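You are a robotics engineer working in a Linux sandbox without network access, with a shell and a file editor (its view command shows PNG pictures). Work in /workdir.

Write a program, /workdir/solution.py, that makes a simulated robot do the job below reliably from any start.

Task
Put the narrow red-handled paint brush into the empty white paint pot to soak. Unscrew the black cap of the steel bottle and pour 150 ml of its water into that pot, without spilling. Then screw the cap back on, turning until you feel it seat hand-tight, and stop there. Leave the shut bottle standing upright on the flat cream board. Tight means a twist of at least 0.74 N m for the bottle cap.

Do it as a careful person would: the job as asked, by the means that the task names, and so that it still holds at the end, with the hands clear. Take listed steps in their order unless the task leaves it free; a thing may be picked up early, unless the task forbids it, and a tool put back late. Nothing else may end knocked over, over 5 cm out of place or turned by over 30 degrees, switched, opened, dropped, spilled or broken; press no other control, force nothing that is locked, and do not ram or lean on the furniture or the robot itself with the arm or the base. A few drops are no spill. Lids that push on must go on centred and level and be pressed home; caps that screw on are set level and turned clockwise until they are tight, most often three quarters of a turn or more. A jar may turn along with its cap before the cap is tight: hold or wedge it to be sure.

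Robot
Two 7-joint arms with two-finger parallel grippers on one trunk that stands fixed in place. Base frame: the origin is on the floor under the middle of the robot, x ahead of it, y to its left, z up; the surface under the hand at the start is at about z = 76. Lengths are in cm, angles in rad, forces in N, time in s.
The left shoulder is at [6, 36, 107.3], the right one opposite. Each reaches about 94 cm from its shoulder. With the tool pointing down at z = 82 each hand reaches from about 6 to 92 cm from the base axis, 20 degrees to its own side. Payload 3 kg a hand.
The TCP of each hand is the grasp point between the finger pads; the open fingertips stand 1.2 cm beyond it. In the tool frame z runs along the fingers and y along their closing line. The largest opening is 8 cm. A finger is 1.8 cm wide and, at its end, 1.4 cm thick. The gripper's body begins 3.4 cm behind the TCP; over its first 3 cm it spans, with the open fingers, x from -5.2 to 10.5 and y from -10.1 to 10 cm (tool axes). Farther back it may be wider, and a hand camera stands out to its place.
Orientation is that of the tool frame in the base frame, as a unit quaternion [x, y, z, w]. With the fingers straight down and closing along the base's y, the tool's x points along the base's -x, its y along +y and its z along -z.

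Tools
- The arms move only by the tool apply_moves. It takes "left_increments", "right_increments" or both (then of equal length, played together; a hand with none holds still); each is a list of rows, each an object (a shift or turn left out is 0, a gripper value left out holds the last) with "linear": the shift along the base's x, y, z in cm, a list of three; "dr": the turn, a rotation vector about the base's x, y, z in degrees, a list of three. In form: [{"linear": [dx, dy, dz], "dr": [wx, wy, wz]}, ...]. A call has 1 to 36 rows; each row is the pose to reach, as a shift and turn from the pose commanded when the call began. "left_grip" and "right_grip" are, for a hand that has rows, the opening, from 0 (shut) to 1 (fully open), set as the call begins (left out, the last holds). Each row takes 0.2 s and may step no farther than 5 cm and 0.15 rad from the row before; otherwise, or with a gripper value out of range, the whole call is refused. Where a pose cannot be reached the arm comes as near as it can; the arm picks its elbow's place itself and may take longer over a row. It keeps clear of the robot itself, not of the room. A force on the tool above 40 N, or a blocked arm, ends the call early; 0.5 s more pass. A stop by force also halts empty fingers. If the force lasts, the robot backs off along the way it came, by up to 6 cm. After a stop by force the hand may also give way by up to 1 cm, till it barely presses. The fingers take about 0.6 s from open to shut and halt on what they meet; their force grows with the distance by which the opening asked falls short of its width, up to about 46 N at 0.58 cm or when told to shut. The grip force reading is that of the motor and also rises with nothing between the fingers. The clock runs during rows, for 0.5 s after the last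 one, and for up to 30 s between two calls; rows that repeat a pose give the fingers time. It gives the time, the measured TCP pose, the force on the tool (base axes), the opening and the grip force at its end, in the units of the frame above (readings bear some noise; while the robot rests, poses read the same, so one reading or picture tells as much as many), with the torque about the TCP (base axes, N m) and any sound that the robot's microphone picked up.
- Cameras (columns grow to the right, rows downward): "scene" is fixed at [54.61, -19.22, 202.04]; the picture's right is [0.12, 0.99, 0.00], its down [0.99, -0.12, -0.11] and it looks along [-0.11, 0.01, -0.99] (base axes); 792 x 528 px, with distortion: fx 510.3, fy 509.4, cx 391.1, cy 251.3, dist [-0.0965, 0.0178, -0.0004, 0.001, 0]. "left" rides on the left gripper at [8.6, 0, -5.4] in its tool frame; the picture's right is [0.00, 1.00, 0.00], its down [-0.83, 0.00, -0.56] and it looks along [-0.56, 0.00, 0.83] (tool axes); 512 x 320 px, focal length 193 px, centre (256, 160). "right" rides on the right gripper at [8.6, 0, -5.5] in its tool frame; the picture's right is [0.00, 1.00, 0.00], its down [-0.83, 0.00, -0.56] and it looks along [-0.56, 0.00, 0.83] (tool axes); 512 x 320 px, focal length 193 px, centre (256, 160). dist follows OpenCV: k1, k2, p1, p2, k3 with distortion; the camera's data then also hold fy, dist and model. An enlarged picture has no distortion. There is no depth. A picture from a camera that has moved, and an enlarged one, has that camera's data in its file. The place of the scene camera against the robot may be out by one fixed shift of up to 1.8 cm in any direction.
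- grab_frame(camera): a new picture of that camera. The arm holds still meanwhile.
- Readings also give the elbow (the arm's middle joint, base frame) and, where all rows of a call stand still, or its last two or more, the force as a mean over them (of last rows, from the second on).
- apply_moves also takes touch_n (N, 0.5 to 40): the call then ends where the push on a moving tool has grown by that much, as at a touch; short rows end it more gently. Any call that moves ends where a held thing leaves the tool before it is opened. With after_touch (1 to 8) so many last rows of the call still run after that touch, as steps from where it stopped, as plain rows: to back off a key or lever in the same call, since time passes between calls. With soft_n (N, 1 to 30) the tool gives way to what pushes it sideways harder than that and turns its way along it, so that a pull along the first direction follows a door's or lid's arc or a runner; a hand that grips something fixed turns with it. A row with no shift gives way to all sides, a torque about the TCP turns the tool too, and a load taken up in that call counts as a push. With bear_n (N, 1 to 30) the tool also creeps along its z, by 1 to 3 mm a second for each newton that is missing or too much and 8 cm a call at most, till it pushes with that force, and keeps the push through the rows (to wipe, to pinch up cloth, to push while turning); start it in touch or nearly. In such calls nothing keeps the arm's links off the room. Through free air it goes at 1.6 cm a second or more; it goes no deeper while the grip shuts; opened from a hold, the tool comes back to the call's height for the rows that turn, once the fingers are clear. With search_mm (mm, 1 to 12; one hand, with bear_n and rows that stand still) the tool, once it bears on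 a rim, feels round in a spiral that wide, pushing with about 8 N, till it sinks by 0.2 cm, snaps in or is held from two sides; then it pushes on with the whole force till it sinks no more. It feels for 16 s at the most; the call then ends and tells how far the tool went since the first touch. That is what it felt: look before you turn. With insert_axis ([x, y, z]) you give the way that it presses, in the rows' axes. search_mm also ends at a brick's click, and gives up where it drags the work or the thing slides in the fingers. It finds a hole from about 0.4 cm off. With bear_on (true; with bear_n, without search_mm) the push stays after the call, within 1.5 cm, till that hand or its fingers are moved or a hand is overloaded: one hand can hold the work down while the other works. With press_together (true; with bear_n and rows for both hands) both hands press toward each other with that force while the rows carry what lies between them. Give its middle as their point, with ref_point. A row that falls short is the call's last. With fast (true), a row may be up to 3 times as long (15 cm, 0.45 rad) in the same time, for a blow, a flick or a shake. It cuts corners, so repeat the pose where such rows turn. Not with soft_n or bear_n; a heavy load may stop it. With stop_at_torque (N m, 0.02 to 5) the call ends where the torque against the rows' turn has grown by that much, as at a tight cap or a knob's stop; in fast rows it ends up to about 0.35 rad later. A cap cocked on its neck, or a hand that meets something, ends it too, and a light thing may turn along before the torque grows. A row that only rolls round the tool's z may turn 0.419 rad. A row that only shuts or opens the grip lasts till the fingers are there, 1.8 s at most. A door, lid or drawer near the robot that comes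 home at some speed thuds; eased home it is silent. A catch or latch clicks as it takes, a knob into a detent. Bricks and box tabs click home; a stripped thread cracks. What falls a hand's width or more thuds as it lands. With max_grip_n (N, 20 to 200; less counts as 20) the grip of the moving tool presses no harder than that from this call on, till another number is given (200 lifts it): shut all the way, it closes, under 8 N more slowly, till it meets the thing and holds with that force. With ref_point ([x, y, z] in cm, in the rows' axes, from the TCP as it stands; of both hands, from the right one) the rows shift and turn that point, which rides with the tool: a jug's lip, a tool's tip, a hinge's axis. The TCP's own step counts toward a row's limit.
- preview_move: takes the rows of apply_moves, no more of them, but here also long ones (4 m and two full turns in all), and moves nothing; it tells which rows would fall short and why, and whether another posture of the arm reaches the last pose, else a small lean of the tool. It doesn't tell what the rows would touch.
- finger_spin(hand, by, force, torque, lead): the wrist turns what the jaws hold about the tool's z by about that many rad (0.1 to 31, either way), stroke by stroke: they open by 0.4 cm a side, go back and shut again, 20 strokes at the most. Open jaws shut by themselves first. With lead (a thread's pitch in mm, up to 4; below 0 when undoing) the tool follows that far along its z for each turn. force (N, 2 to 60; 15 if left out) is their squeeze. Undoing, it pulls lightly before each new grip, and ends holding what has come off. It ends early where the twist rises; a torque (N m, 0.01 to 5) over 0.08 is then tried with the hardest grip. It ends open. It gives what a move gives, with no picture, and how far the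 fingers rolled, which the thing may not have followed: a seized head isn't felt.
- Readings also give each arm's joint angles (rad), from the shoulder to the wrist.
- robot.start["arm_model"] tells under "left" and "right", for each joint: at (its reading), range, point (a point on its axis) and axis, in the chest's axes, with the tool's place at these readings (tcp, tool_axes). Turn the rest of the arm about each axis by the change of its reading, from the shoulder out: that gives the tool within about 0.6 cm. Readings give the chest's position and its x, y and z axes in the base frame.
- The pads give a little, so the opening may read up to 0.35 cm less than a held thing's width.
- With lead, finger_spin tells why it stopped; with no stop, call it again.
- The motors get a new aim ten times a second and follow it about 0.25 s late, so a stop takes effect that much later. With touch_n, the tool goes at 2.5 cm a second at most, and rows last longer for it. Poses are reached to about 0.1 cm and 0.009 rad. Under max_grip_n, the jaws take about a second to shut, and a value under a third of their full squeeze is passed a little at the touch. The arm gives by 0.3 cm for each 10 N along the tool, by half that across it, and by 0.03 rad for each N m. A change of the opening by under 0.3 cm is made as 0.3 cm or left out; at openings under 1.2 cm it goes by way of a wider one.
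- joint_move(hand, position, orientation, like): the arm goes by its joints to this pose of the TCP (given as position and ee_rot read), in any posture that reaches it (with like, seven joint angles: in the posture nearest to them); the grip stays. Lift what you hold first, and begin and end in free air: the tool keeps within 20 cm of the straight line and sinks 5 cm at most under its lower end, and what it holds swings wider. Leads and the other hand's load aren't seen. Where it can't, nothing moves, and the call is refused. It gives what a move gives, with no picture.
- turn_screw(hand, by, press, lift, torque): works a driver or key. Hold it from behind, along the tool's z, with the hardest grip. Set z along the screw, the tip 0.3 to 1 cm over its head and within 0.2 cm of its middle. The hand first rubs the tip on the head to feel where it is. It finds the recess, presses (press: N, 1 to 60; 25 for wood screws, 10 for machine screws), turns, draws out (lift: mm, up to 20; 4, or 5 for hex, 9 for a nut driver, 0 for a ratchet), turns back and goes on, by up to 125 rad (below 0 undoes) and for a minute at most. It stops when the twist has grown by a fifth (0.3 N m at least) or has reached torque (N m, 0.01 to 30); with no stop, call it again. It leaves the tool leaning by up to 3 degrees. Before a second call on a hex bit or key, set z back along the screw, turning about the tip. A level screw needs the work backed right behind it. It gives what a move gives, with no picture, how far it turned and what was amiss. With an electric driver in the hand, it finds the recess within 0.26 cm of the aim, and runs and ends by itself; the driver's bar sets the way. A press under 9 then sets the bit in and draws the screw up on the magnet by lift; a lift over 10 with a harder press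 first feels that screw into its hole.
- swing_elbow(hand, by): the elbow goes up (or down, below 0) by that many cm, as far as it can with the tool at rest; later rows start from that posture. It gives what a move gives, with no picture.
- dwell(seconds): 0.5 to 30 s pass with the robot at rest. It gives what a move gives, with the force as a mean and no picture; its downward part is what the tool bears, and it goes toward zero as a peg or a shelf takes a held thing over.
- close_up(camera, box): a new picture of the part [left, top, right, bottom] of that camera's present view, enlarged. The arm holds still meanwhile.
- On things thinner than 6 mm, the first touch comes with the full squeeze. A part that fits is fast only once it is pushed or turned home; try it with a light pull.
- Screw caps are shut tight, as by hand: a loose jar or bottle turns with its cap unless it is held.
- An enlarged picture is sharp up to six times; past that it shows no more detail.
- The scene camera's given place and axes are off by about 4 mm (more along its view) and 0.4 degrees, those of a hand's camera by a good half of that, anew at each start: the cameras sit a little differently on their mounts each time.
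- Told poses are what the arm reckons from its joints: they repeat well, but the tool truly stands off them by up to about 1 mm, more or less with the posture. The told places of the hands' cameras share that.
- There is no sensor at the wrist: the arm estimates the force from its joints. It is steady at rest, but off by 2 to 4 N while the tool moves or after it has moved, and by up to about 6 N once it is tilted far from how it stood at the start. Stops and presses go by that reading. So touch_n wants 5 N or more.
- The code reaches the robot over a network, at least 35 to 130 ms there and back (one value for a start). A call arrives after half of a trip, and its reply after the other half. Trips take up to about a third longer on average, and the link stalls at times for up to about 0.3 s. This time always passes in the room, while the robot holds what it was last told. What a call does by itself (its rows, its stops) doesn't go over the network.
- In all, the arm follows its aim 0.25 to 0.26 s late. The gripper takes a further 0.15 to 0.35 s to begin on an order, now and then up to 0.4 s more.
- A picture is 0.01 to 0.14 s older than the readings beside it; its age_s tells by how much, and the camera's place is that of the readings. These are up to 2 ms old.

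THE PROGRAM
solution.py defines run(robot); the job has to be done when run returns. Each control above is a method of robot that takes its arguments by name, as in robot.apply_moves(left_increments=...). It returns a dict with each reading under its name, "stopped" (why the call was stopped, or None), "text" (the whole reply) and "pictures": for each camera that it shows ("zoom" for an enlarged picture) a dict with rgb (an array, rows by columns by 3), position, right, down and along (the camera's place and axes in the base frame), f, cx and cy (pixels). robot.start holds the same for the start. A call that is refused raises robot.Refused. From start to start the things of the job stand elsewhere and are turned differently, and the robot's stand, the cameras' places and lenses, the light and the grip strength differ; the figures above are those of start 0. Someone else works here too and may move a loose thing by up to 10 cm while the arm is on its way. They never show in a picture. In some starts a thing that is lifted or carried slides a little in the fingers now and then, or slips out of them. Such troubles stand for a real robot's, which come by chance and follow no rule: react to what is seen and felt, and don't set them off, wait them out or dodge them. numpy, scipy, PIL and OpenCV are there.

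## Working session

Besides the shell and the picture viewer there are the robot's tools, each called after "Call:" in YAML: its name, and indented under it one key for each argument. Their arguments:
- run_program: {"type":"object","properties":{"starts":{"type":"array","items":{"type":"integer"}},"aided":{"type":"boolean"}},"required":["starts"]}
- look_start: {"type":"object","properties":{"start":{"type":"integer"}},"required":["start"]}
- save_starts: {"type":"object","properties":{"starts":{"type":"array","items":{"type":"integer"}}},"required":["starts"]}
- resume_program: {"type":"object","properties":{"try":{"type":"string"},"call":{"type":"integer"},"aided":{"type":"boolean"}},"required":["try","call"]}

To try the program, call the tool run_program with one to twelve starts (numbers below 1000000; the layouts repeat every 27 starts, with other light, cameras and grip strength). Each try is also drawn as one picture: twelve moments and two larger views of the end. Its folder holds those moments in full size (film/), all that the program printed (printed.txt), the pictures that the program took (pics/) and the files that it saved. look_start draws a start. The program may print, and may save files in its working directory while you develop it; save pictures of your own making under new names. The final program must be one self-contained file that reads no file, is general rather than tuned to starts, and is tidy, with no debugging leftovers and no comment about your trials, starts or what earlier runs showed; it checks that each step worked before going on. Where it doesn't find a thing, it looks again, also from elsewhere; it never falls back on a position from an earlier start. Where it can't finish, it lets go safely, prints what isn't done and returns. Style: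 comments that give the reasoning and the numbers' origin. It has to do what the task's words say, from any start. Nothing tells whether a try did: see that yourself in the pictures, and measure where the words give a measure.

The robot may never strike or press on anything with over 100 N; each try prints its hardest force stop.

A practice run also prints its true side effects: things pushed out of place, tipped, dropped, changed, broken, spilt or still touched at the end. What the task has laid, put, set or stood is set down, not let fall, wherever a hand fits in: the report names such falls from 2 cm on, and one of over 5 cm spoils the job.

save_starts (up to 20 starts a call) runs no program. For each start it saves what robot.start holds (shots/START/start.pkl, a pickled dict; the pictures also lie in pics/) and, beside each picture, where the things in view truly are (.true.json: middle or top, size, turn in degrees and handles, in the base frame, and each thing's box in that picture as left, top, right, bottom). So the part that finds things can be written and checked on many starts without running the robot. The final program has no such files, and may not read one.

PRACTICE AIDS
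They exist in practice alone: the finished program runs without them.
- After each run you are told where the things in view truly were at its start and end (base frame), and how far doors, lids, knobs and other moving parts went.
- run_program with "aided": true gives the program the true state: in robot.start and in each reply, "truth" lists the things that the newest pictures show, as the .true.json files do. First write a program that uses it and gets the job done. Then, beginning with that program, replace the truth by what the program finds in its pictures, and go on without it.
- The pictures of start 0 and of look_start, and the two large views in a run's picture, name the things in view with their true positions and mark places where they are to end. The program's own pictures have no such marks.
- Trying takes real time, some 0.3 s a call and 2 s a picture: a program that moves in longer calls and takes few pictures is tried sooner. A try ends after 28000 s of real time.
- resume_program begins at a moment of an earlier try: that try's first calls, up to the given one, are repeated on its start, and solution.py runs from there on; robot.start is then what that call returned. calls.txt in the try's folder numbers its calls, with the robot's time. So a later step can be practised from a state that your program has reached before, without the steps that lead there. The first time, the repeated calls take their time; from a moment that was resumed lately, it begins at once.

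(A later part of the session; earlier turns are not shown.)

View /workdir/runs/003_start5/film.png

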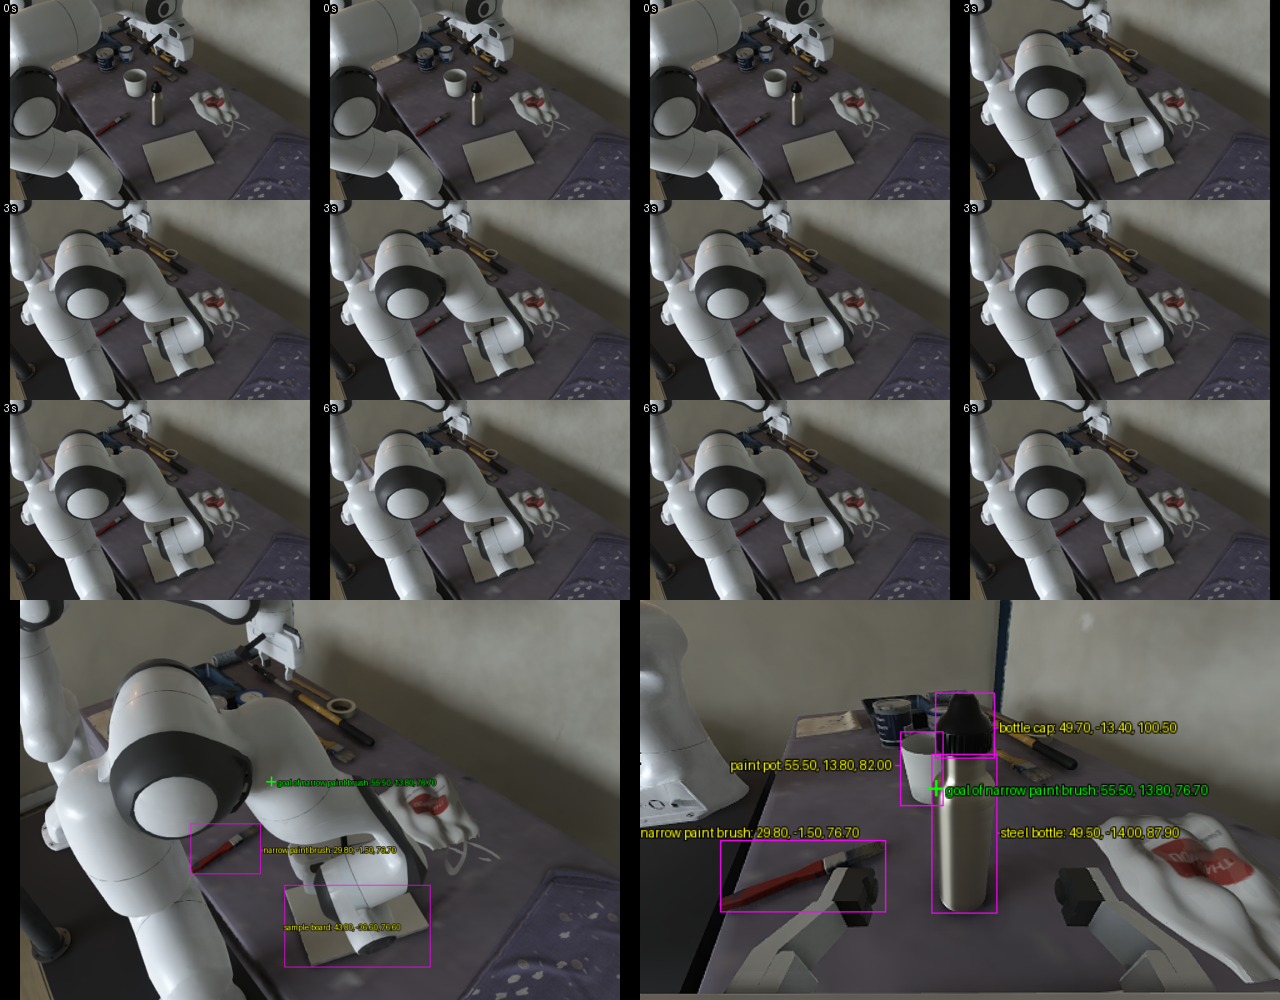

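```bash
mkdir -p /workdir/src; cd /workdir
cat > dev/lib0.py <<'E'
import numpy as np, pickle, cv2
from scipy.spatial.transform import Rotation as Rot
UP=np.array([0,0,1.])
def unit(v):
    v=np.asarray(v,float); return v/np.linalg.norm(v,axis=-1,keepdims=True)
def turn(axis,a): return Rot.from_rotvec(np.asarray(axis,float)*a).as_matrix()
def heading(a): return np.array([np.cos(a),np.sin(a),0.])
def frame(z,x):
    z=unit(z); x=unit(np.asarray(x,float)-z*(z@x)); return np.c_[x,np.cross(z,x),z]
def side(az,pitch=0.): return frame(heading(az)*np.cos(pitch)-UP*np.sin(pitch),UP)
def down(az): return frame(-UP,-heading(az))
class Arm:
    def __init__(s,start,hand):
        m=start['arm_model'][hand]; A=np.array(start['chest axes']); c=np.array(start['chest position'])
        s.q0=np.array(m['at']); s.lo,s.hi=np.array(m['range']).T
        s.pts=c+np.array(m['point'])@A; s.ax=unit(np.array(m['axis'])@A)
        s.tcp=c+np.array(m['tcp'])@A; s.R0=Rot.from_matrix((np.array(m['tool_axes'])@A).T).as_matrix()
        s.K=np.array([np.cross(np.eye(3),a) for a in s.ax])
    def chain(s,Q):
        d=Q-s.q0; n=len(Q); R=np.tile(np.eye(3),(n,1,1)); t=np.zeros((n,3)); Rs=[];ts=[]
        for i in range(7):
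            K=s.K[i]; Ri=np.eye(3)+np.sin(d[:,i,None,None])*K+(1-np.cos(d[:,i,None,None]))*(K@K)
            t=t+np.einsum('nij,nj->ni',R,s.pts[i]-Ri@s.pts[i]); R=R@Ri; Rs.append(R); ts.append(t)
        return np.stack(Rs,1),np.stack(ts,1)
    def fk(s,Q):
        R,t=s.chain(Q); p=R[:,6]@s.tcp+t[:,6]
        P=np.einsum('nkij,kj->nki',R,s.pts)+t; A=np.einsum('nkij,kj->nki',R,s.ax)
        J=np.concatenate([np.cross(A,p[:,None]-P)/30,A],2).transpose(0,2,1)
        return p,R[:,6]@s.R0,J,P
    def ik(s,p,R,Q,it=60):
        Q=np.array(Q,float)
        for _ in range(it):
            pp,RR,J,_=s.fk(Q)
            e=np.c_[(p-pp)/30,Rot.from_matrix(R@RR.transpose(0,2,1)).as_rotvec()]
            dq=(J.transpose(0,2,1)@np.linalg.solve(J@J.transpose(0,2,1)+1e-3*np.eye(6),e[...,None]))[...,0]
            dq*=np.minimum(1,.4/(np.abs(dq).max(1,keepdims=True)+1e-9))
            Q=np.clip(Q+dq,s.lo+.03,s.hi-.03)
        return Q,np.linalg.norm(e,axis=1)
class Bot:
    def __init__(s,robot):
        s.r=robot; s.last=dict(robot.start); s.n=0
    def call(s,name,quiet=False,**k):
        r=getattr(s.r,name)(**k); s.n+=1
        s.last.update({a:b for a,b in r.items()})
        if not quiet:
            extra=[l for l in r['text'].split('\n') if not any(l.startswith(x) for x in('left_','right_','chest','time'))]
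            h=k.get('hand') or ('left' if 'left_increments' in k else 'right')
            print(s.n,name,'t',r.get('time'),h,r.get(h+'_position'),'F',r.get(h+'_ft_force'),r.get(h+'_mean force'),'M',r.get(h+'_moment'),'w',r.get(h+'_grip_width'),r.get(h+'_grip_force'),'q',r.get(h+'_joint angles'),'STOP' if r['stopped'] else '',r['stopped'] or '',extra)
        return r
    def pose(s,h): return np.array(s.last[h+'_position']),Rot.from_quat(s.last[h+'_ee_rot']).as_matrix()
    def q(s,h): return np.array(s.last[h+'_joint angles'])
    def path(s,h,poses,step=3.,rstep=.12,grip=None,**k):
        p,R=s.pose(h); rows=[]
        for p1,R1 in poses:
            w=Rot.from_matrix(R1@R.T).as_rotvec(); n=int(max(1,np.ceil(np.linalg.norm(p1-p)/step),np.ceil(np.linalg.norm(w)/rstep)))
            rows+=[(p+(p1-p)*i/n,Rot.from_rotvec(w*i/n).as_matrix()@R) for i in range(1,n+1)]; p,R=np.array(p1,float),R1
        p0,R0=s.pose(h)
        for i in range(0,len(rows),36):
            inc=[{'linear':list(map(float,p-p0)),'dr':list(map(float,np.degrees(Rot.from_matrix(R@R0.T).as_rotvec())))} for p,R in rows[i:i+36]]
            kw=dict(k); kw[h+'_increments']=inc
            if grip is not None: kw[h+'_grip']=grip
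            r=s.call('apply_moves',**kw); p0,R0=rows[i:i+36][-1]
            if r['stopped']: break
        return r
    def move(s,h,p,R=None,**k): return s.path(h,[(np.array(p,float),s.pose(h)[1] if R is None else R)],**k)
    def grip(s,h,g,n=1,**k): return s.call('apply_moves',**{h+'_increments':[{}]*n,h+'_grip':g},**k)
    def jm(s,h,p,R,like=None):
        k={} if like is None else {'like':list(map(float,like))}
        return s.call('joint_move',hand=h,position=list(map(float,p)),orientation=list(map(float,Rot.from_matrix(R).as_quat())),**k)
    def pic(s,c): return s.call('grab_frame',quiet=True,camera=c)['pictures'][c]
    def zoom(s,c,box): return s.call('close_up',quiet=True,camera=c,box=[int(b) for b in box])['pictures']['zoom']
    def truth(s): return {t['name']:t for t in s.last['truth']}
    def zoom_at(s,h,P,half):
        p,R=s.pose(h); c=R.T@(np.array(P)-p)-[8.6,0,-5.45]; z=c@[-.5613,0,.8276]
        u=256+193*c[1]/z; v=160+193*(c@[-.8276,0,-.5613])/z
        u=np.clip(u,half*1.6,512-half*1.6); v=np.clip(v,half,320-half)
        return s.zoom(h,[u-half*1.6,v-half,u+half*1.6,v+half])
E
cat > dev/e1.py <<'E'
def run(robot):
    B=Bot(robot); T=B.truth(); b=np.array(T['steel bottle']['centre'])
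    # camera level with the cap, lug seen from the side
    az=np.radians(-17); R=side(az,0); p=b*[1,1,0]+[0,0,93]-heading(az)*8
    B.jm('right',p+[0,0,18]-heading(az)*2,side(az,0.),like=[-.5,-.3,-.2,2.8,1.6,1.5,0.3])
    B.move('right',p); B.pic('right'); B.zoom_at('right',b*[1,1,0]+[0,0,99],60)
    R=side(az,np.radians(-10)); B.move('right',p-heading(az)*5-[0,0,3],R); B.pic('right')
    B.move('right',p+[0,0,20],side(az,0.3))
    B.jm('right',[45,-45,115],down(0))
    c=b*[1,1,0]+[0,0,101]
    B.move('left',c+[0,0,14]+heading(0)*8.6,down(0)); B.pic('left'); B.zoom_at('left',c,40)
    B.move('left',c+[0,0,8],down(0)); B.pic('left'); B.zoom_at('left',c,50)
    c=np.array(T['paint pot']['centre'])
    B.move('left',c+[0,0,28]); B.move('left',c+[0,0,16]); B.pic('left'); B.zoom_at('left',c,100)
    c=np.array(T['narrow paint brush']['centre'])
    B.move('left',c+[0,0,24]); B.move('left',c+[0,0,12],down(np.radians(97))); B.pic('left')
E
cat dev/lib0.py dev/e1.py > solution.py
```

```text
(no output)
```

Call:
run_program:
  starts: [5]
  aided: true

```text
start 5: the program ran to its end; ended at 26 s after 21 calls; force stops 0; side effects: none; picture: runs/004_start5/film.png
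truly, at the start (base frame, cm): narrow paint brush middle [29.8, -1.5, 76.7], turned 7.0 degrees; paint pot middle [55.5, 13.8, 82.0], turned -60.0 degrees; steel bottle middle [49.5, -14.0, 87.9], turned 73.0 degrees; sample board middle [43.8, -36.6, 76.6], turned -110.0 degrees; bottle cap middle [49.7, -13.4, 100.5], turned 73.0 degrees
truly, at the end (base frame, cm): narrow paint brush middle [29.8, -1.5, 76.7], turned 7.0 degrees; paint pot middle [55.5, 13.8, 82.0], turned -60.0 degrees; steel bottle middle [49.5, -14.0, 87.9], turned 73.0 degrees; sample board middle [43.8, -36.6, 76.6], turned -110.0 degrees; bottle cap middle [49.7, -13.4, 100.5], turned 73.0 degrees
truly, parts that move: pole grip slides from 0 (shut) to 360 (open) mm: -0 at the start, -0 to -0 on the way, -0 at the end
1 joint_move t 2.8 right [39.92, -11.09, 111.02] F [0.6, 0.5, 4.2] None M [-0.01, 0.34, -0.29] w 8.0 0.1 q [-0.302, -1.414, 1.302, 2.875, -0.599, 0.265, -1.265]   []
2 apply_moves t 4.7 right [41.83, -11.68, 92.95] F [-0.2, 0.4, 3.3] None M [0.04, 0.29, 0.05] w 8.0 0.1 q [-0.483, -1.532, 1.864, 2.791, -0.457, 0.204, -0.838]   ["right joints allow a turn about the tool's z of: [3.491, -0.349]"]
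5 apply_moves t 5.9 right [37.06, -10.18, 90.01] F [0.2, 1.4, 2.9] None M [0.17, 0.27, -0.22] w 8.0 0.0 q [-0.333, -1.532, 2.046, 2.723, -0.426, 0.52, -0.714]   ["right joints allow a turn about the tool's z of: [3.142, -0.873]"]
7 apply_moves t 8.2 right [41.89, -11.61, 113.02] F [0.0, 0.2, 2.1] None M [0.02, 0.11, -0.19] w 8.0 0.1 q [-0.243, -1.063, 1.018, 2.798, -0.634, 0.344, -1.508]   ["right joints allow a turn about the tool's z of: [3.84, -2.443]"]
8 joint_move t 10.4 right [44.99, -44.97, 115.01] F [-1.0, 1.3, -0.3] None M [-0.1, 0.01, -0.09] w 8.0 0.1 q [-0.955, -0.621, 0.59, 2.353, 0.344, 1.339, -0.532]   []
9 apply_moves t 12.9 left [58.12, -14.0, 115.0] F [0.0, -0.2, 1.4] None M [0.1, 0.14, -0.09] w 8.0 0.1 q [0.648, 0.613, 0.197, 0.991, -0.113, 1.546, 0.812]   ["left joints allow a turn about the tool's z of: [4.538, -1.396]"]
12 apply_moves t 14.5 left [49.53, -13.97, 108.93] F [1.0, -0.2, -0.1] None M [0.15, 0.12, -0.07] w 8.0 0.1 q [0.66, 0.353, 0.232, 1.555, -0.086, 1.243, 0.906]   ["left joints allow a turn about the tool's z of: [4.712, -1.222]"]
15 apply_moves t 17.2 left [55.47, 13.77, 110.07] F [0.2, -1.4, 0.3] None M [0.24, 0.12, -0.08] w 8.0 0.0 q [0.367, -0.038, 0.054, 2.037, 0.005, 1.141, 0.417]   ["left joints allow a turn about the tool's z of: [4.014, -1.571]"]
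16 apply_moves t 18.8 left [55.49, 13.86, 98.02] F [1.2, -0.3, 2.0] None M [0.03, 0.29, -0.05] w 8.0 0.1 q [0.363, 0.096, 0.059, 2.199, -0.007, 0.846, 0.426]   ["left joints allow a turn about the tool's z of: [4.014, -1.571]"]
19 apply_moves t 21.8 left [29.76, -1.58, 100.63] F [1.5, 0.2, 0.6] None M [0.14, 0.35, -0.07] w 8.0 0.0 q [0.627, -0.239, 0.377, 2.498, 0.112, 0.871, 0.923]   ["left joints allow a turn about the tool's z of: [4.712, -1.222]"]
20 apply_moves t 25.7 left [29.88, -1.48, 88.72] F [0.9, -0.2, 1.2] None M [0.1, 0.17, -0.06] w 8.0 0.0 q [-0.597, -0.579, 1.681, 2.519, 0.89, 0.775, 2.073]   ["left joints allow a turn about the tool's z of: [6.283, -0.175]"]
```

```bash
cd /workdir; cat > dev/sheet.py <<'E'
import sys,glob
from PIL import Image, ImageDraw
def sheet(files,out='dev/v.png',cols=3,w=512,gamma=0.75):
    ims=[Image.open(f).convert('RGB') for f in files]
    ims=[i.resize((w,int(i.height*w/i.width)),Image.LANCZOS).point(lambda v:int(255*(v/255)**gamma)) for i in ims]
    h=max(i.height for i in ims); rows=(len(ims)+cols-1)//cols
    W=Image.new('RGB',(w*cols,h*rows))
    for k,(i,f) in enumerate(zip(ims,files)):
        ImageDraw.Draw(i).text((3,3),f.split('/')[-1] if 'runs' not in f else f.split('/')[1]+' '+f.split('/')[-1],fill=(255,255,0)); W.paste(i,((k%cols)*w,(k//cols)*h))
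    W.save(out)
if __name__=='__main__':
    cols,w=int(sys.argv[1]),int(sys.argv[2]); sheet(sys.argv[3:],cols=cols,w=w)
E
python3 dev/sheet.py 3 512 $(ls runs/004_start5/pics/*.png | grep -v 000_)
```

```text
(no output)
```

View /workdir/dev/v.png

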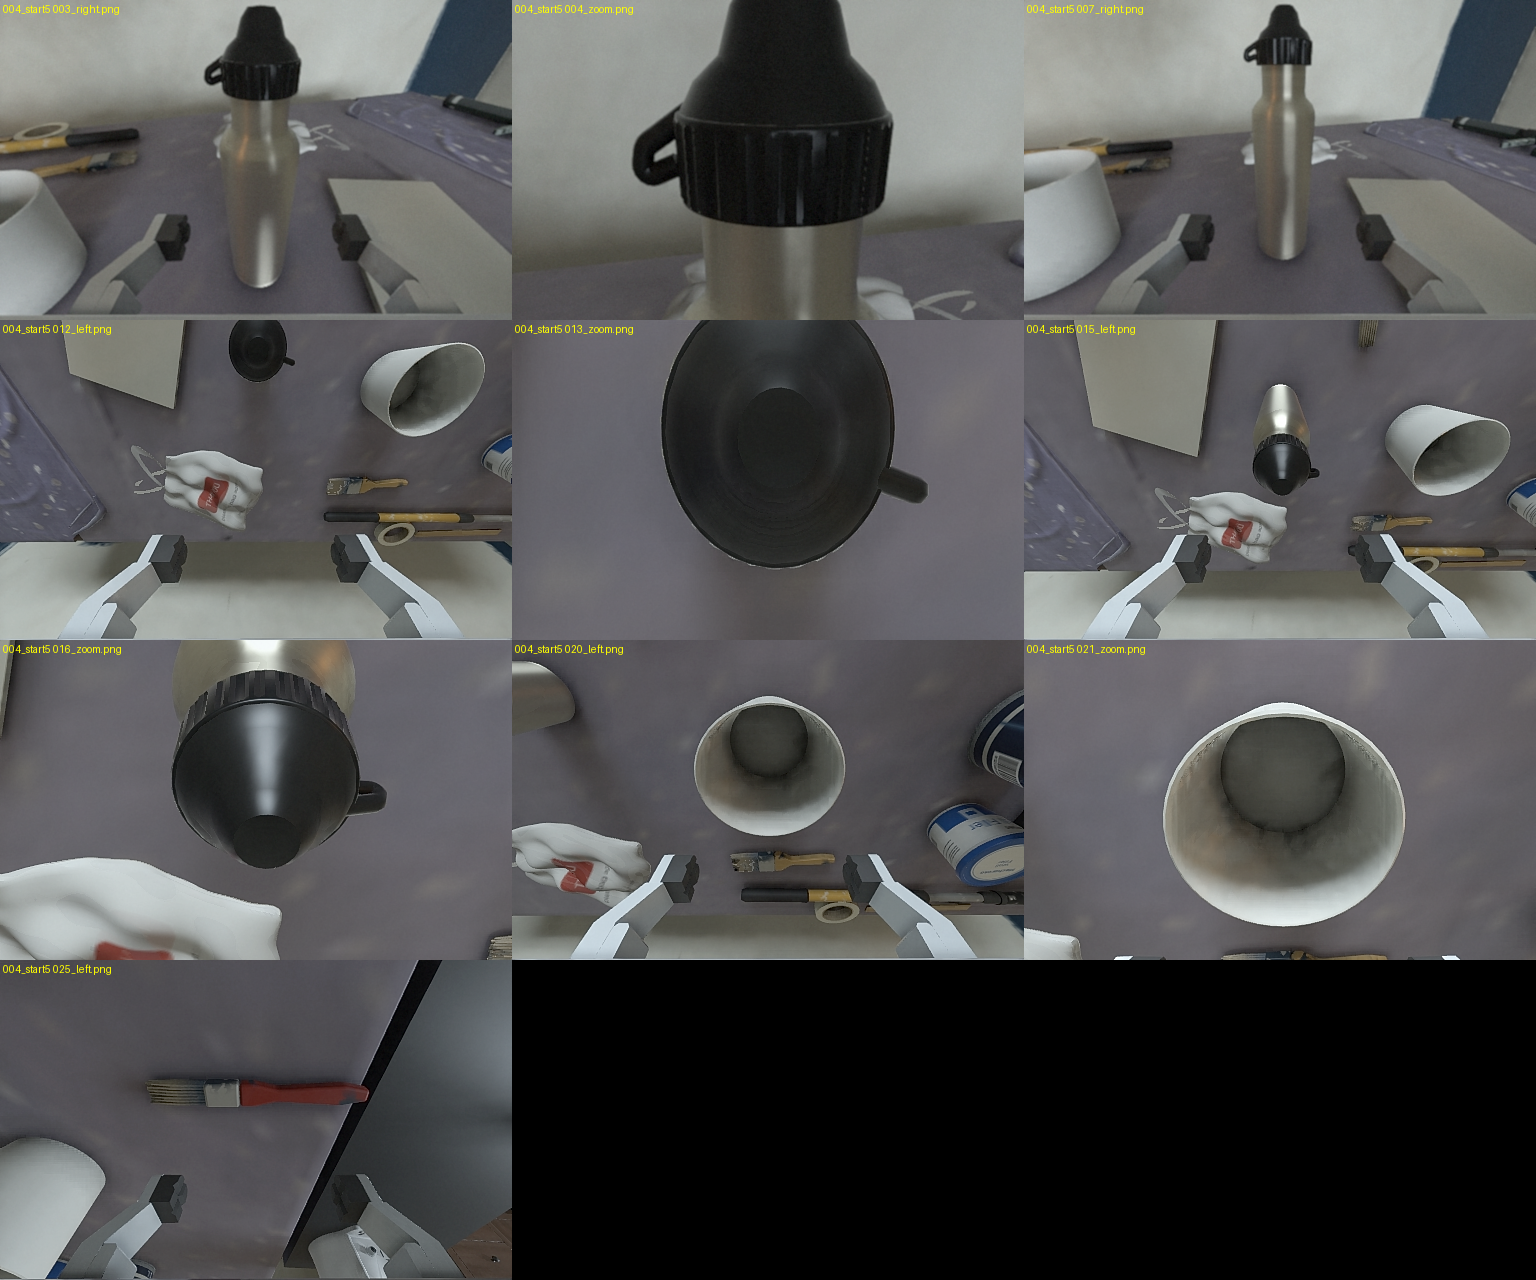

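```bash
cd /workdir; cat > dev/pu.py <<'E'
import json, numpy as np, cv2
from PIL import Image
def load(f):
    f=f[:-4] if f.endswith('.png') else f
    p=json.load(open(f+'.json')); p={k:(np.array(v) if isinstance(v,list) else v) for k,v in p.items()}
    p['rgb']=np.array(Image.open(f+'.png').convert('RGB')); return p
def proj(p,P):
    d=np.asarray(P,float)-p['position']; z=d@p['along']; x=d@p['right']/z; y=d@p['down']/z
    if 'dist' in p:
        k1,k2,p1,p2,k3=p['dist']; r2=x*x+y*y; g=1+r2*(k1+r2*(k2+r2*k3))
        x,y=x*g+2*p1*x*y+p2*(r2+2*x*x), y*g+p1*(r2+2*y*y)+2*p2*x*y
    return np.stack([p['cx']+p['f']*x,p['cy']+p.get('fy',p['f'])*y],-1)
def ortho(p,o,ex,ey,xr,yr,res=0.03):
    X,Y=np.meshgrid(np.arange(*xr,res),np.arange(*yr,res))
    uv=proj(p,np.array(o)+X[...,None]*np.array(ex)+Y[...,None]*np.array(ey))-0.5
    im=cv2.remap(p['rgb'],uv[...,0].astype('f4'),uv[...,1].astype('f4'),cv2.INTER_LINEAR)
    im=(255*(im/255)**.7).astype('u1')
    for x in range(int(np.ceil(xr[0])),int(xr[1])+1):
        c=int((x-xr[0])/res); im[::4,min(c,im.shape[1]-1)]=(0,255,0); cv2.putText(im,str(x),(c+1,10),0,.35,(255,255,0))
    for y in range(int(np.ceil(yr[0])),int(yr[1])+1):
        c=int((y-yr[0])/res); im[min(c,im.shape[0]-1),::4]=(0,255,0); cv2.putText(im,str(y),(0,c-1),0,.35,(255,255,0))
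    return im
E
python3 - <<'E'
import sys; sys.path.insert(0,'dev')
from pu import *
d='runs/004_start5/pics/'
az=np.radians(-17); ex=[np.sin(az),-np.cos(az),0]
a=ortho(load(d+'007_right'),[49.5,-14,0],ex,[0,0,-1],(-5,5),(-104,-75),0.04)
b=ortho(load(d+'003_right'),[49.5,-14,0],ex,[0,0,-1],(-5,5),(-104,-75),0.04)
y=np.radians(7)
c=ortho(load(d+'025_left'),[29.8,-1.5,77.0],[-np.sin(y),np.cos(y),0],[np.cos(y),np.sin(y),0],(-3,3),(-14.5,14.5),0.04)
e=ortho(load(d+'021_zoom'),[55.5,13.8,88.0],[0,1,0],[1,0,0],(-7.25,7.25),(-7.25,7.25),0.04)
f=ortho(load(d+'021_zoom'),[55.5,13.8,76.5],[0,1,0],[1,0,0],(-7.25,7.25),(-7.25,7.25),0.04)
g=np.vstack([e,f])[:a.shape[0]]
Image.fromarray(np.hstack([a,b,c[:a.shape[0]],g])).save('dev/v.png')
E
```

```text
(no output)
```

View /workdir/dev/v.png

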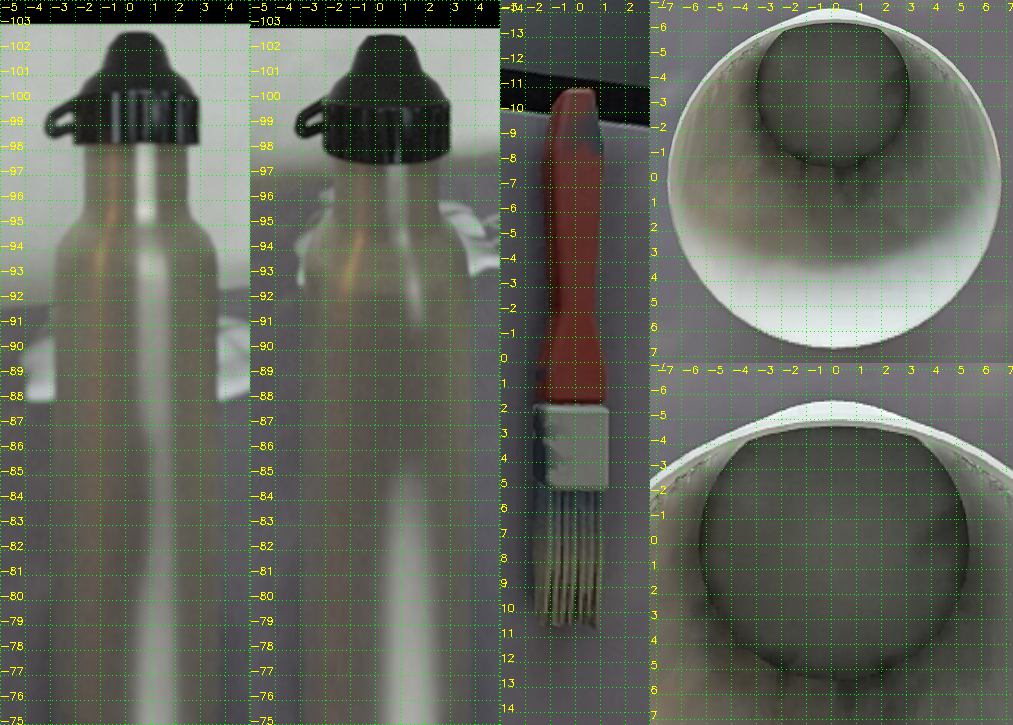

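```bash
cd /workdir
cat > dev/e2.py <<'E'
def run(robot):
    B=Bot(robot); T=B.truth(); b=np.array(T['steel bottle']['centre'])*[1,1,0]
    az=np.radians(75); R=side(az,0); p=b+[0,0,86.5]-heading(az)*0.3
    B.jm('right',p+[0,0,18]-heading(az)*10,R,like=[-0.14,-0.063,-0.22,2.845,1.627,1.534,0.358])
    B.move('right',p-heading(az)*10); B.pic('right'); B.move('right',p,step=1.5); B.pic('right')
    B.call('dwell',seconds=2)
    B.grip('right',0,3); B.pic('right')
    lug=np.radians(T['bottle cap']['yaw'])
    R=down(lug-np.pi)
    B.move('left',b+[0,0,112]); B.move('left',b+[0,0,112],R); B.pic('left')
    B.move('left',b+[0,0,104],R,step=2)
    B.move('left',b+[0,0,99.5],R,step=1,touch_n=8); B.pic('left')
    B.grip('left',0,3); B.pic('left')
    for i in range(12):
        p,R=B.pose('left')
        r=B.move('left',p,turn(UP,0.3)@R,rstep=0.1)
        print([ (t['name'],t['centre'],t['yaw'],t['tilt']) for t in r['truth'] if 'bottle' in t['name']], r['right_ft_force'], r['right_moment'])
        if i%3==0: B.pic('left')
    B.pic('scene')
E
cat dev/lib0.py dev/e2.py > solution.py
```

```text
(no output)
```

Call:
run_program:
  starts: [5]
  aided: true

```text
start 5: the program ran to its end; ended at 39 s after 33 calls; force stops 0; side effects: flask is still touched; flask/cap is still touched; picture: runs/005_start5/film.png
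truly, at the start (base frame, cm): narrow paint brush middle [29.8, -1.5, 76.7], turned 7.0 degrees; paint pot middle [55.5, 13.8, 82.0], turned -60.0 degrees; steel bottle middle [49.5, -14.0, 87.9], turned 73.0 degrees; sample board middle [43.8, -36.6, 76.6], turned -110.0 degrees; bottle cap middle [49.7, -13.4, 100.5], turned 73.0 degrees
truly, at the end (base frame, cm): narrow paint brush middle [29.8, -1.5, 76.7], turned 7.0 degrees; paint pot middle [55.5, 13.8, 82.0], turned -60.0 degrees; steel bottle middle [49.5, -14.0, 87.9], turned 75.0 degrees; sample board middle [43.8, -36.6, 76.6], turned -110.0 degrees; bottle cap middle [49.6, -14.6, 100.8], turned -81.0 degrees; carrier bag middle [82.7, -28.2, 77.1]; wide paint brush middle [80.9, 16.9, 76.7], turned -86.0 degrees
 F [1.0, -1.5, 4.3] None M [0.21, 0.25, -0.18] w 4.98 56.2 q [0.684, 0.421, 0.197, 1.695, -0.093, 1.035, 0.84]   ["left joints allow a turn about the tool's z of: [4.887, -1.396]"]
[('steel bottle', [49.5, -14.0, 87.9], 75.0, 0), ('bottle cap', [48.9, -14.0, 100.7], 175.0, 0)] [-0.2, 0.8, -0.9] [0.05, 0.05, -0.11]
25 apply_moves t 32.7 left [49.55, -13.98, 99.67] F [1.8, -0.8, 4.1] None M [0.23, 0.16, -0.18] w 4.98 56.3 q [0.721, 0.417, 0.154, 1.695, -0.072, 1.033, 1.131]   ["left joints allow a turn about the tool's z of: [5.236, -1.047]"]
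[('steel bottle', [49.5, -14.0, 87.9], 75.0, 0), ('bottle cap', [48.9, -14.2, 100.7], -167.0, 0)] [-0.9, 0.2, 0.2] [-0.06, 0.08, -0.13]
27 apply_moves t 34.0 left [49.54, -13.99, 99.71] F [1.3, 0.1, 5.2] None M [0.11, 0.29, -0.18] w 4.98 55.8 q [0.757, 0.417, 0.112, 1.693, -0.052, 1.035, 1.419]   ["left joints allow a turn about the tool's z of: [5.585, -0.698]"]
[('steel bottle', [49.5, -14.0, 87.9], 75.0, 0), ('bottle cap', [49.0, -14.3, 100.7], -150.0, 0)] [-0.4, -0.5, 0.2] [-0.05, 0.07, -0.08]
28 apply_moves t 35.2 left [49.55, -14.0, 99.73] F [0.3, 0.7, 4.8] None M [0.08, 0.18, -0.09] w 4.98 55.7 q [0.794, 0.415, 0.07, 1.693, -0.033, 1.035, 1.707]   ["left joints allow a turn about the tool's z of: [5.76, -0.349]"]
[('steel bottle', [49.5, -14.0, 87.9], 75.0, 0), ('bottle cap', [49.1, -14.5, 100.7], -133.0, 0)] [-0.6, -0.3, 0.1] [0.01, 0.14, -0.1]
29 apply_moves t 36.3 left [49.52, -13.98, 99.75] F [2.3, -0.9, 4.7] None M [0.18, 0.24, -0.24] w 4.98 56.1 q [0.829, 0.412, 0.028, 1.695, -0.014, 1.031, 1.995]   ["left joints allow a turn about the tool's z of: [6.109, -0.175]"]
[('steel bottle', [49.5, -14.0, 87.9], 75.0, 0), ('bottle cap', [49.2, -14.6, 100.7], -116.0, 0)] [-0.7, -0.5, 0.0] [0.04, 0.06, -0.06]
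31 apply_moves t 37.8 left [49.57, -13.96, 99.76] F [1.2, -0.6, 6.4] None M [0.15, 0.22, -0.14] w 4.98 55.5 q [1.428, 0.506, -0.679, 1.684, 0.36, 1.073, 2.072]   ["left joints allow a turn about the tool's z of: [6.109, 0.0]"]
[('steel bottle', [49.5, -14.0, 87.9], 75.0, 0), ('bottle cap', [49.5, -14.6, 100.8], -98.0, 0)] [-0.9, 0.2, 0.3] [-0.07, 0.04, -0.16]
32 apply_moves t 39.2 left [49.56, -13.98, 99.79] F [2.4, -0.9, 6.0] None M [0.07, 0.37, -0.12] w 4.98 56.5 q [1.82, 0.939, -1.333, 1.632, 0.941, 1.34, 2.075]   ["left joints allow a turn about the tool's z of: [6.109, 0.0]"]
[('steel bottle', [49.5, -14.0, 87.9], 75.0, 0), ('bottle cap', [49.6, -14.6, 100.8], -81.0, 0)] [0.1, 1.6, 0.1] [0.19, 0.05, -0.17]
```

```bash
cd /workdir; head -24 runs/005_start5/printed.txt | cut -c1-210; python3 dev/sheet.py 3 512 $(ls runs/005_start5/pics/*.png | grep -v 000_ | head -9)
```

```text
1 joint_move t 2.9 right [46.79, -23.97, 104.5] F [-0.3, 0.5, 0.1] None M [0.08, 0.11, -0.25] w 8.0 0.1 q [-0.019, -0.141, -0.192, 2.709, 1.602, 1.518, 0.567]   []
2 apply_moves t 4.8 right [46.83, -23.9, 86.52] F [-0.9, 0.8, -0.2] None M [0.03, 0.09, -0.08] w 8.0 0.1 q [-0.077, 0.463, -0.134, 2.539, 1.646, 1.623, 0.143]   ["right joints allow a turn about the tool's z of
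4 apply_moves t 6.9 right [49.45, -14.31, 86.47] F [-0.3, 0.9, -0.4] None M [0.15, 0.08, -0.25] w 8.0 0.0 q [0.04, 0.48, 0.016, 2.487, 1.883, 1.51, 0.162]   ["right joints allow a turn about the tool's z of: [1
6 dwell t 9.6 right [49.44, -14.33, 86.49] F [-0.2, 0.9, -0.2] [-0.09, 0.91, -0.31] M [0.13, 0.08, -0.22] w 8.0 0.1 q [0.04, 0.48, 0.016, 2.487, 1.883, 1.51, 0.162]   []
7 apply_moves t 11.1 right [49.42, -14.32, 86.49] F [-0.4, 1.3, -0.3] [-0.36, 1.03, -0.28] M [0.18, 0.1, -0.27] w 6.43 56.3 q [0.04, 0.48, 0.016, 2.489, 1.883, 1.511, 0.161]   ["right joints allow a turn about 
9 apply_moves t 13.6 left [49.51, -14.03, 112.02] F [0.2, 0.3, 0.4] None M [0.04, 0.16, -0.02] w 8.0 0.1 q [0.641, 0.349, 0.26, 1.484, -0.093, 1.323, 0.909]   ["left joints allow a turn about the tool's z of: [
10 apply_moves t 17.4 left [49.51, -14.02, 111.99] F [0.1, -1.6, 0.4] None M [0.3, 0.15, -0.05] w 8.0 0.1 q [0.461, 0.374, 0.483, 1.484, -0.178, 1.33, -0.909]   ["left joints allow a turn about the tool's z of:
12 apply_moves t 18.9 left [49.48, -13.98, 103.99] F [1.0, -0.2, 1.6] None M [0.04, 0.33, -0.06] w 8.0 0.1 q [0.452, 0.412, 0.473, 1.637, -0.195, 1.141, -0.894]   ["left joints allow a turn about the tool's z o
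13 apply_moves t 21.2 left [49.55, -13.92, 99.53] F [0.5, -0.2, 1.4] None M [0.08, 0.15, 0.0] w 8.0 0.0 q [0.463, 0.456, 0.457, 1.689, -0.229, 1.051, -0.873]   ["left joints allow a turn about the tool's z of: 
15 apply_moves t 22.9 left [49.56, -13.95, 99.55] F [1.5, 0.7, 1.4] [1.1, 0.11, 1.44] M [0.1, 0.16, -0.01] w 4.98 56.1 q [0.463, 0.456, 0.457, 1.688, -0.229, 1.052, -0.873]   ["left joints allow a turn about th
17 apply_moves t 24.9 left [49.5, -13.95, 99.55] F [1.8, -1.3, 0.5] None M [0.1, 0.14, -1.19] w 4.98 56.2 q [0.496, 0.449, 0.417, 1.689, -0.206, 1.049, -0.618]   ["left joints allow a turn about the tool's z of
[('steel bottle', [49.4, -14.0, 87.9], 77.0, 0), ('bottle cap', [49.5, -13.4, 100.6], 88.0, 0)] [-3.3, 0.9, 0.0] [0.15, -0.06, 0.75]
19 apply_moves t 26.1 left [49.57, -13.96, 99.59] F [1.9, 0.0, 3.2] None M [0.01, 0.23, -0.08] w 4.98 55.9 q [0.538, 0.442, 0.368, 1.689, -0.18, 1.045, -0.302]   ["left joints allow a turn about the tool's z of
[('steel bottle', [49.5, -14.0, 87.9], 75.0, 0), ('bottle cap', [49.4, -13.4, 100.6], 107.0, 0)] [-1.3, 1.0, -0.6] [-0.01, 0.05, -0.08]
20 apply_moves t 27.3 left [49.57, -13.96, 99.61] F [0.8, 0.4, 2.5] None M [0.03, 0.17, -0.11] w 4.98 56.4 q [0.574, 0.435, 0.325, 1.691, -0.155, 1.042, -0.021]   ["left joints allow a turn about the tool's z o
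[('steel bottle', [49.5, -14.0, 87.9], 75.0, 0), ('bottle cap', [49.2, -13.5, 100.6], 124.0, 0)] [0.3, 0.5, -0.5] [0.03, 0.07, -0.09]
21 apply_moves t 28.7 left [49.56, -13.97, 99.63] F [1.2, -0.7, 2.4] None M [0.25, 0.15, -0.17] w 4.98 55.7 q [0.611, 0.429, 0.281, 1.693, -0.134, 1.038, 0.265]   ["left joints allow a turn about the tool's z o
[('steel bottle', [49.5, -14.0, 87.9], 75.0, 0), ('bottle cap', [49.0, -13.6, 100.6], 141.0, 0)] [-0.2, 0.2, -0.8] [0.04, 0.07, -0.12]
23 apply_moves t 30.1 left [49.56, -13.98, 99.63] F [0.5, -0.3, 3.5] None M [0.2, 0.21, -0.24] w 4.98 56.1 q [0.648, 0.424, 0.239, 1.693, -0.113, 1.035, 0.552]   ["left joints allow a turn about the tool's z of
[('steel bottle', [49.5, -14.0, 87.9], 75.0, 0), ('bottle cap', [49.0, -13.8, 100.6], 158.0, 0)] [0.0, 0.3, -0.6] [0.02, 0.06, -0.11]
24 apply_moves t 31.5 left [49.56, -13.98, 99.65] F [1.0, -1.5, 4.3] None M [0.21, 0.25, -0.18] w 4.98 56.2 q [0.684, 0.421, 0.197, 1.695, -0.093, 1.035, 0.84]   ["left joints allow a turn about the tool's z of
[('steel bottle', [49.5, -14.0, 87.9], 75.0, 0), ('bottle cap', [48.9, -14.0, 100.7], 175.0, 0)] [-0.2, 0.8, -0.9] [0.05, 0.05, -0.11]
25 apply_moves t 32.7 left [49.55, -13.98, 99.67] F [1.8, -0.8, 4.1] None M [0.23, 0.16, -0.18] w 4.98 56.3 q [0.721, 0.417, 0.154, 1.695, -0.072, 1.033, 1.131]   ["left joints allow a turn about the tool's z o
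[('steel bottle', [49.5, -14.0, 87.9], 75.0, 0), ('bottle cap', [48.9, -14.2, 100.7], -167.0, 0)] [-0.9, 0.2, 0.2] [-0.06, 0.08, -0.13]
```

View /workdir/dev/v.png

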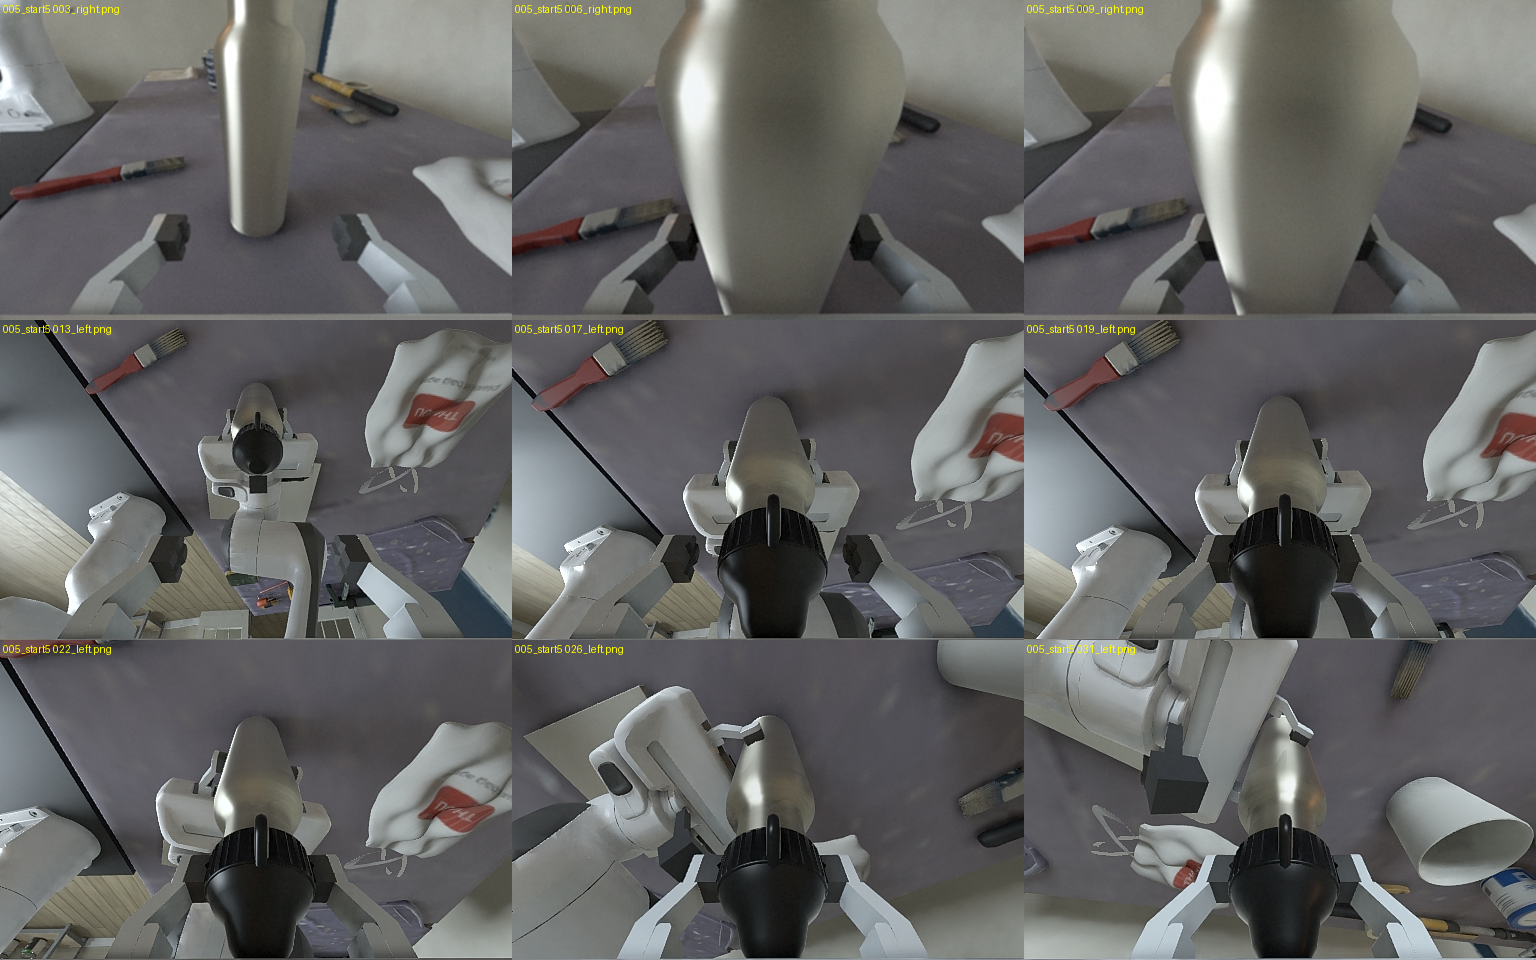

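```bash
cd /workdir; cat > dev/e3.py <<'E'
def run(robot):
    B=Bot(robot); T=B.truth(); b=np.array([49.5,-14,0])
    p,R=B.pose('left')
    B.move('left',p+[0,0,8],R)
    B.move('left',p+[0,0,8],turn(UP,-2.5)@R,rstep=.3)
    B.move('left',b+[0,0,99.5],step=2)
    B.grip('left',0,3)
    for i in range(18):
        p,R=B.pose('left')
        r=B.move('left',b+[0,0,99.5+0.4*(i+1)*.3/6.283+0.1],turn(UP,0.3)@R,rstep=0.1)
        print([ (t['centre'],t['yaw'],t['tilt']) for t in r['truth'] if 'bottle' in t['name']], r['right_ft_force'], r['right_moment'])
    p,R=B.pose('left')
    B.move('left',p+[0,0,3],step=.3,touch_n=8)
    B.pic('left')
E
cat dev/lib0.py dev/e3.py > solution.py
```

```text
(no output)
```

Call:
resume_program:
  try: "runs/005_start5"
  call: 13
  aided: true

```text
start 5: the program ran to its end; ended at 53 s after 24 calls; force stops 0; side effects: flask is still touched; flask/cap is still touched; picture: runs/006_start5/film.png
truly, at the start (base frame, cm): narrow paint brush middle [29.8, -1.5, 76.7], turned 7.0 degrees; paint pot middle [55.5, 13.8, 82.0], turned -60.0 degrees; steel bottle middle [49.5, -14.0, 87.9], turned 73.0 degrees; sample board middle [43.8, -36.6, 76.6], turned -110.0 degrees; bottle cap middle [49.7, -13.4, 100.5], turned 73.0 degrees
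truly, at the end (base frame, cm): narrow paint brush middle [29.8, -1.5, 76.7], turned 7.0 degrees; paint pot middle [55.5, 13.8, 82.0], turned -60.0 degrees; steel bottle middle [49.5, -14.0, 88.1], turned 75.0 degrees; sample board middle [43.8, -36.6, 76.6], turned -110.0 degrees; bottle cap middle [50.1, -13.7, 101.1], turned 22.0 degrees; carrier bag middle [82.7, -28.2, 77.1]; wide paint brush middle [80.9, 16.9, 76.7], turned -86.0 degrees
e M [0.18, 0.16, -0.09] w 5.02 56.0 q [0.668, 0.422, 0.216, 1.688, -0.105, 1.045, 0.452]   ["left joints allow a turn about the tool's z of: [4.538, -1.745]"]
[([49.5, -14.0, 88.0], 75.0, 0), ([49.8, -14.7, 100.9], -64.0, 0)] [-1.3, -1.9, 1.7] [0.86, -0.02, -0.15]
18 apply_moves t 46.8 left [49.52, -14.05, 99.88] F [2.2, -4.0, -11.9] None M [0.13, 0.08, -0.07] w 5.02 56.1 q [0.703, 0.419, 0.176, 1.686, -0.084, 1.045, 0.737]   ["left joints allow a turn about the tool's z of: [4.712, -1.396]"]
[([49.6, -14.0, 88.0], 75.0, 0), ([50.0, -14.6, 100.9], -47.0, 0)] [-2.5, 2.8, 5.6] [-0.33, -0.13, -0.37]
19 apply_moves t 48.0 left [49.51, -13.99, 99.91] F [2.7, -3.2, -8.5] None M [0.19, 0.2, -0.13] w 5.02 56.3 q [0.737, 0.415, 0.136, 1.689, -0.061, 1.042, 1.023]   ["left joints allow a turn about the tool's z of: [5.061, -1.047]"]
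[([49.5, -14.0, 88.0], 75.0, 0), ([50.1, -14.3, 100.9], -30.0, 0)] [-1.2, 2.3, 3.0] [-0.27, -0.01, -0.31]
20 apply_moves t 49.4 left [49.49, -13.98, 99.9] F [3.7, -1.3, -10.3] None M [-0.01, 0.13, -0.06] w 5.02 56.5 q [0.77, 0.412, 0.096, 1.691, -0.04, 1.038, 1.311]   ["left joints allow a turn about the tool's z of: [5.411, -0.873]"]
[([49.5, -14.0, 88.0], 75.0, 0), ([50.1, -14.1, 101.0], -12.0, 0)] [-3.3, 1.7, 5.8] [0.5, -0.12, -0.21]
21 apply_moves t 50.8 left [49.53, -14.0, 99.94] F [3.6, -1.4, -11.1] None M [0.0, 0.02, -0.15] w 5.02 55.8 q [0.805, 0.41, 0.056, 1.691, -0.021, 1.038, 1.6]   ["left joints allow a turn about the tool's z of: [5.76, -0.524]"]
[([49.5, -14.0, 88.0], 75.0, 0), ([50.2, -14.0, 101.0], 5.0, 0)] [-3.4, 2.2, 6.6] [0.15, -0.09, -0.27]
22 apply_moves t 52.0 left [49.5, -14.02, 99.92] F [3.6, -3.3, -9.6] None M [0.37, -0.07, 0.0] w 5.02 55.6 q [0.841, 0.41, 0.016, 1.693, -0.005, 1.035, 1.888]   ["left joints allow a turn about the tool's z of: [5.934, -0.175]"]
[([49.5, -14.0, 88.0], 75.0, 0), ([50.1, -13.8, 101.0], 22.0, 0)] [-2.9, 2.2, 4.8] [-0.46, -0.11, -0.18]
23 apply_moves t 53.1 left [49.48, -13.96, 100.0] F [-0.2, 2.7, -0.6] None M [-0.01, 0.19, -0.01] w 5.02 56.0 q [0.841, 0.407, 0.016, 1.696, -0.007, 1.033, 1.89] STOP stopped in row 3 (left hand): the force on the tool changed by as much as was asked; the commanded pose now lies on the row's line, as far along as the tool got ["left joints allow a turn about the tool's z of: [5.934, -0.175]", "stopped in row 3 (left hand): the force on the tool changed by as much as was asked; the commanded pose now lies on the row's line, as far along as the tool got"]
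```

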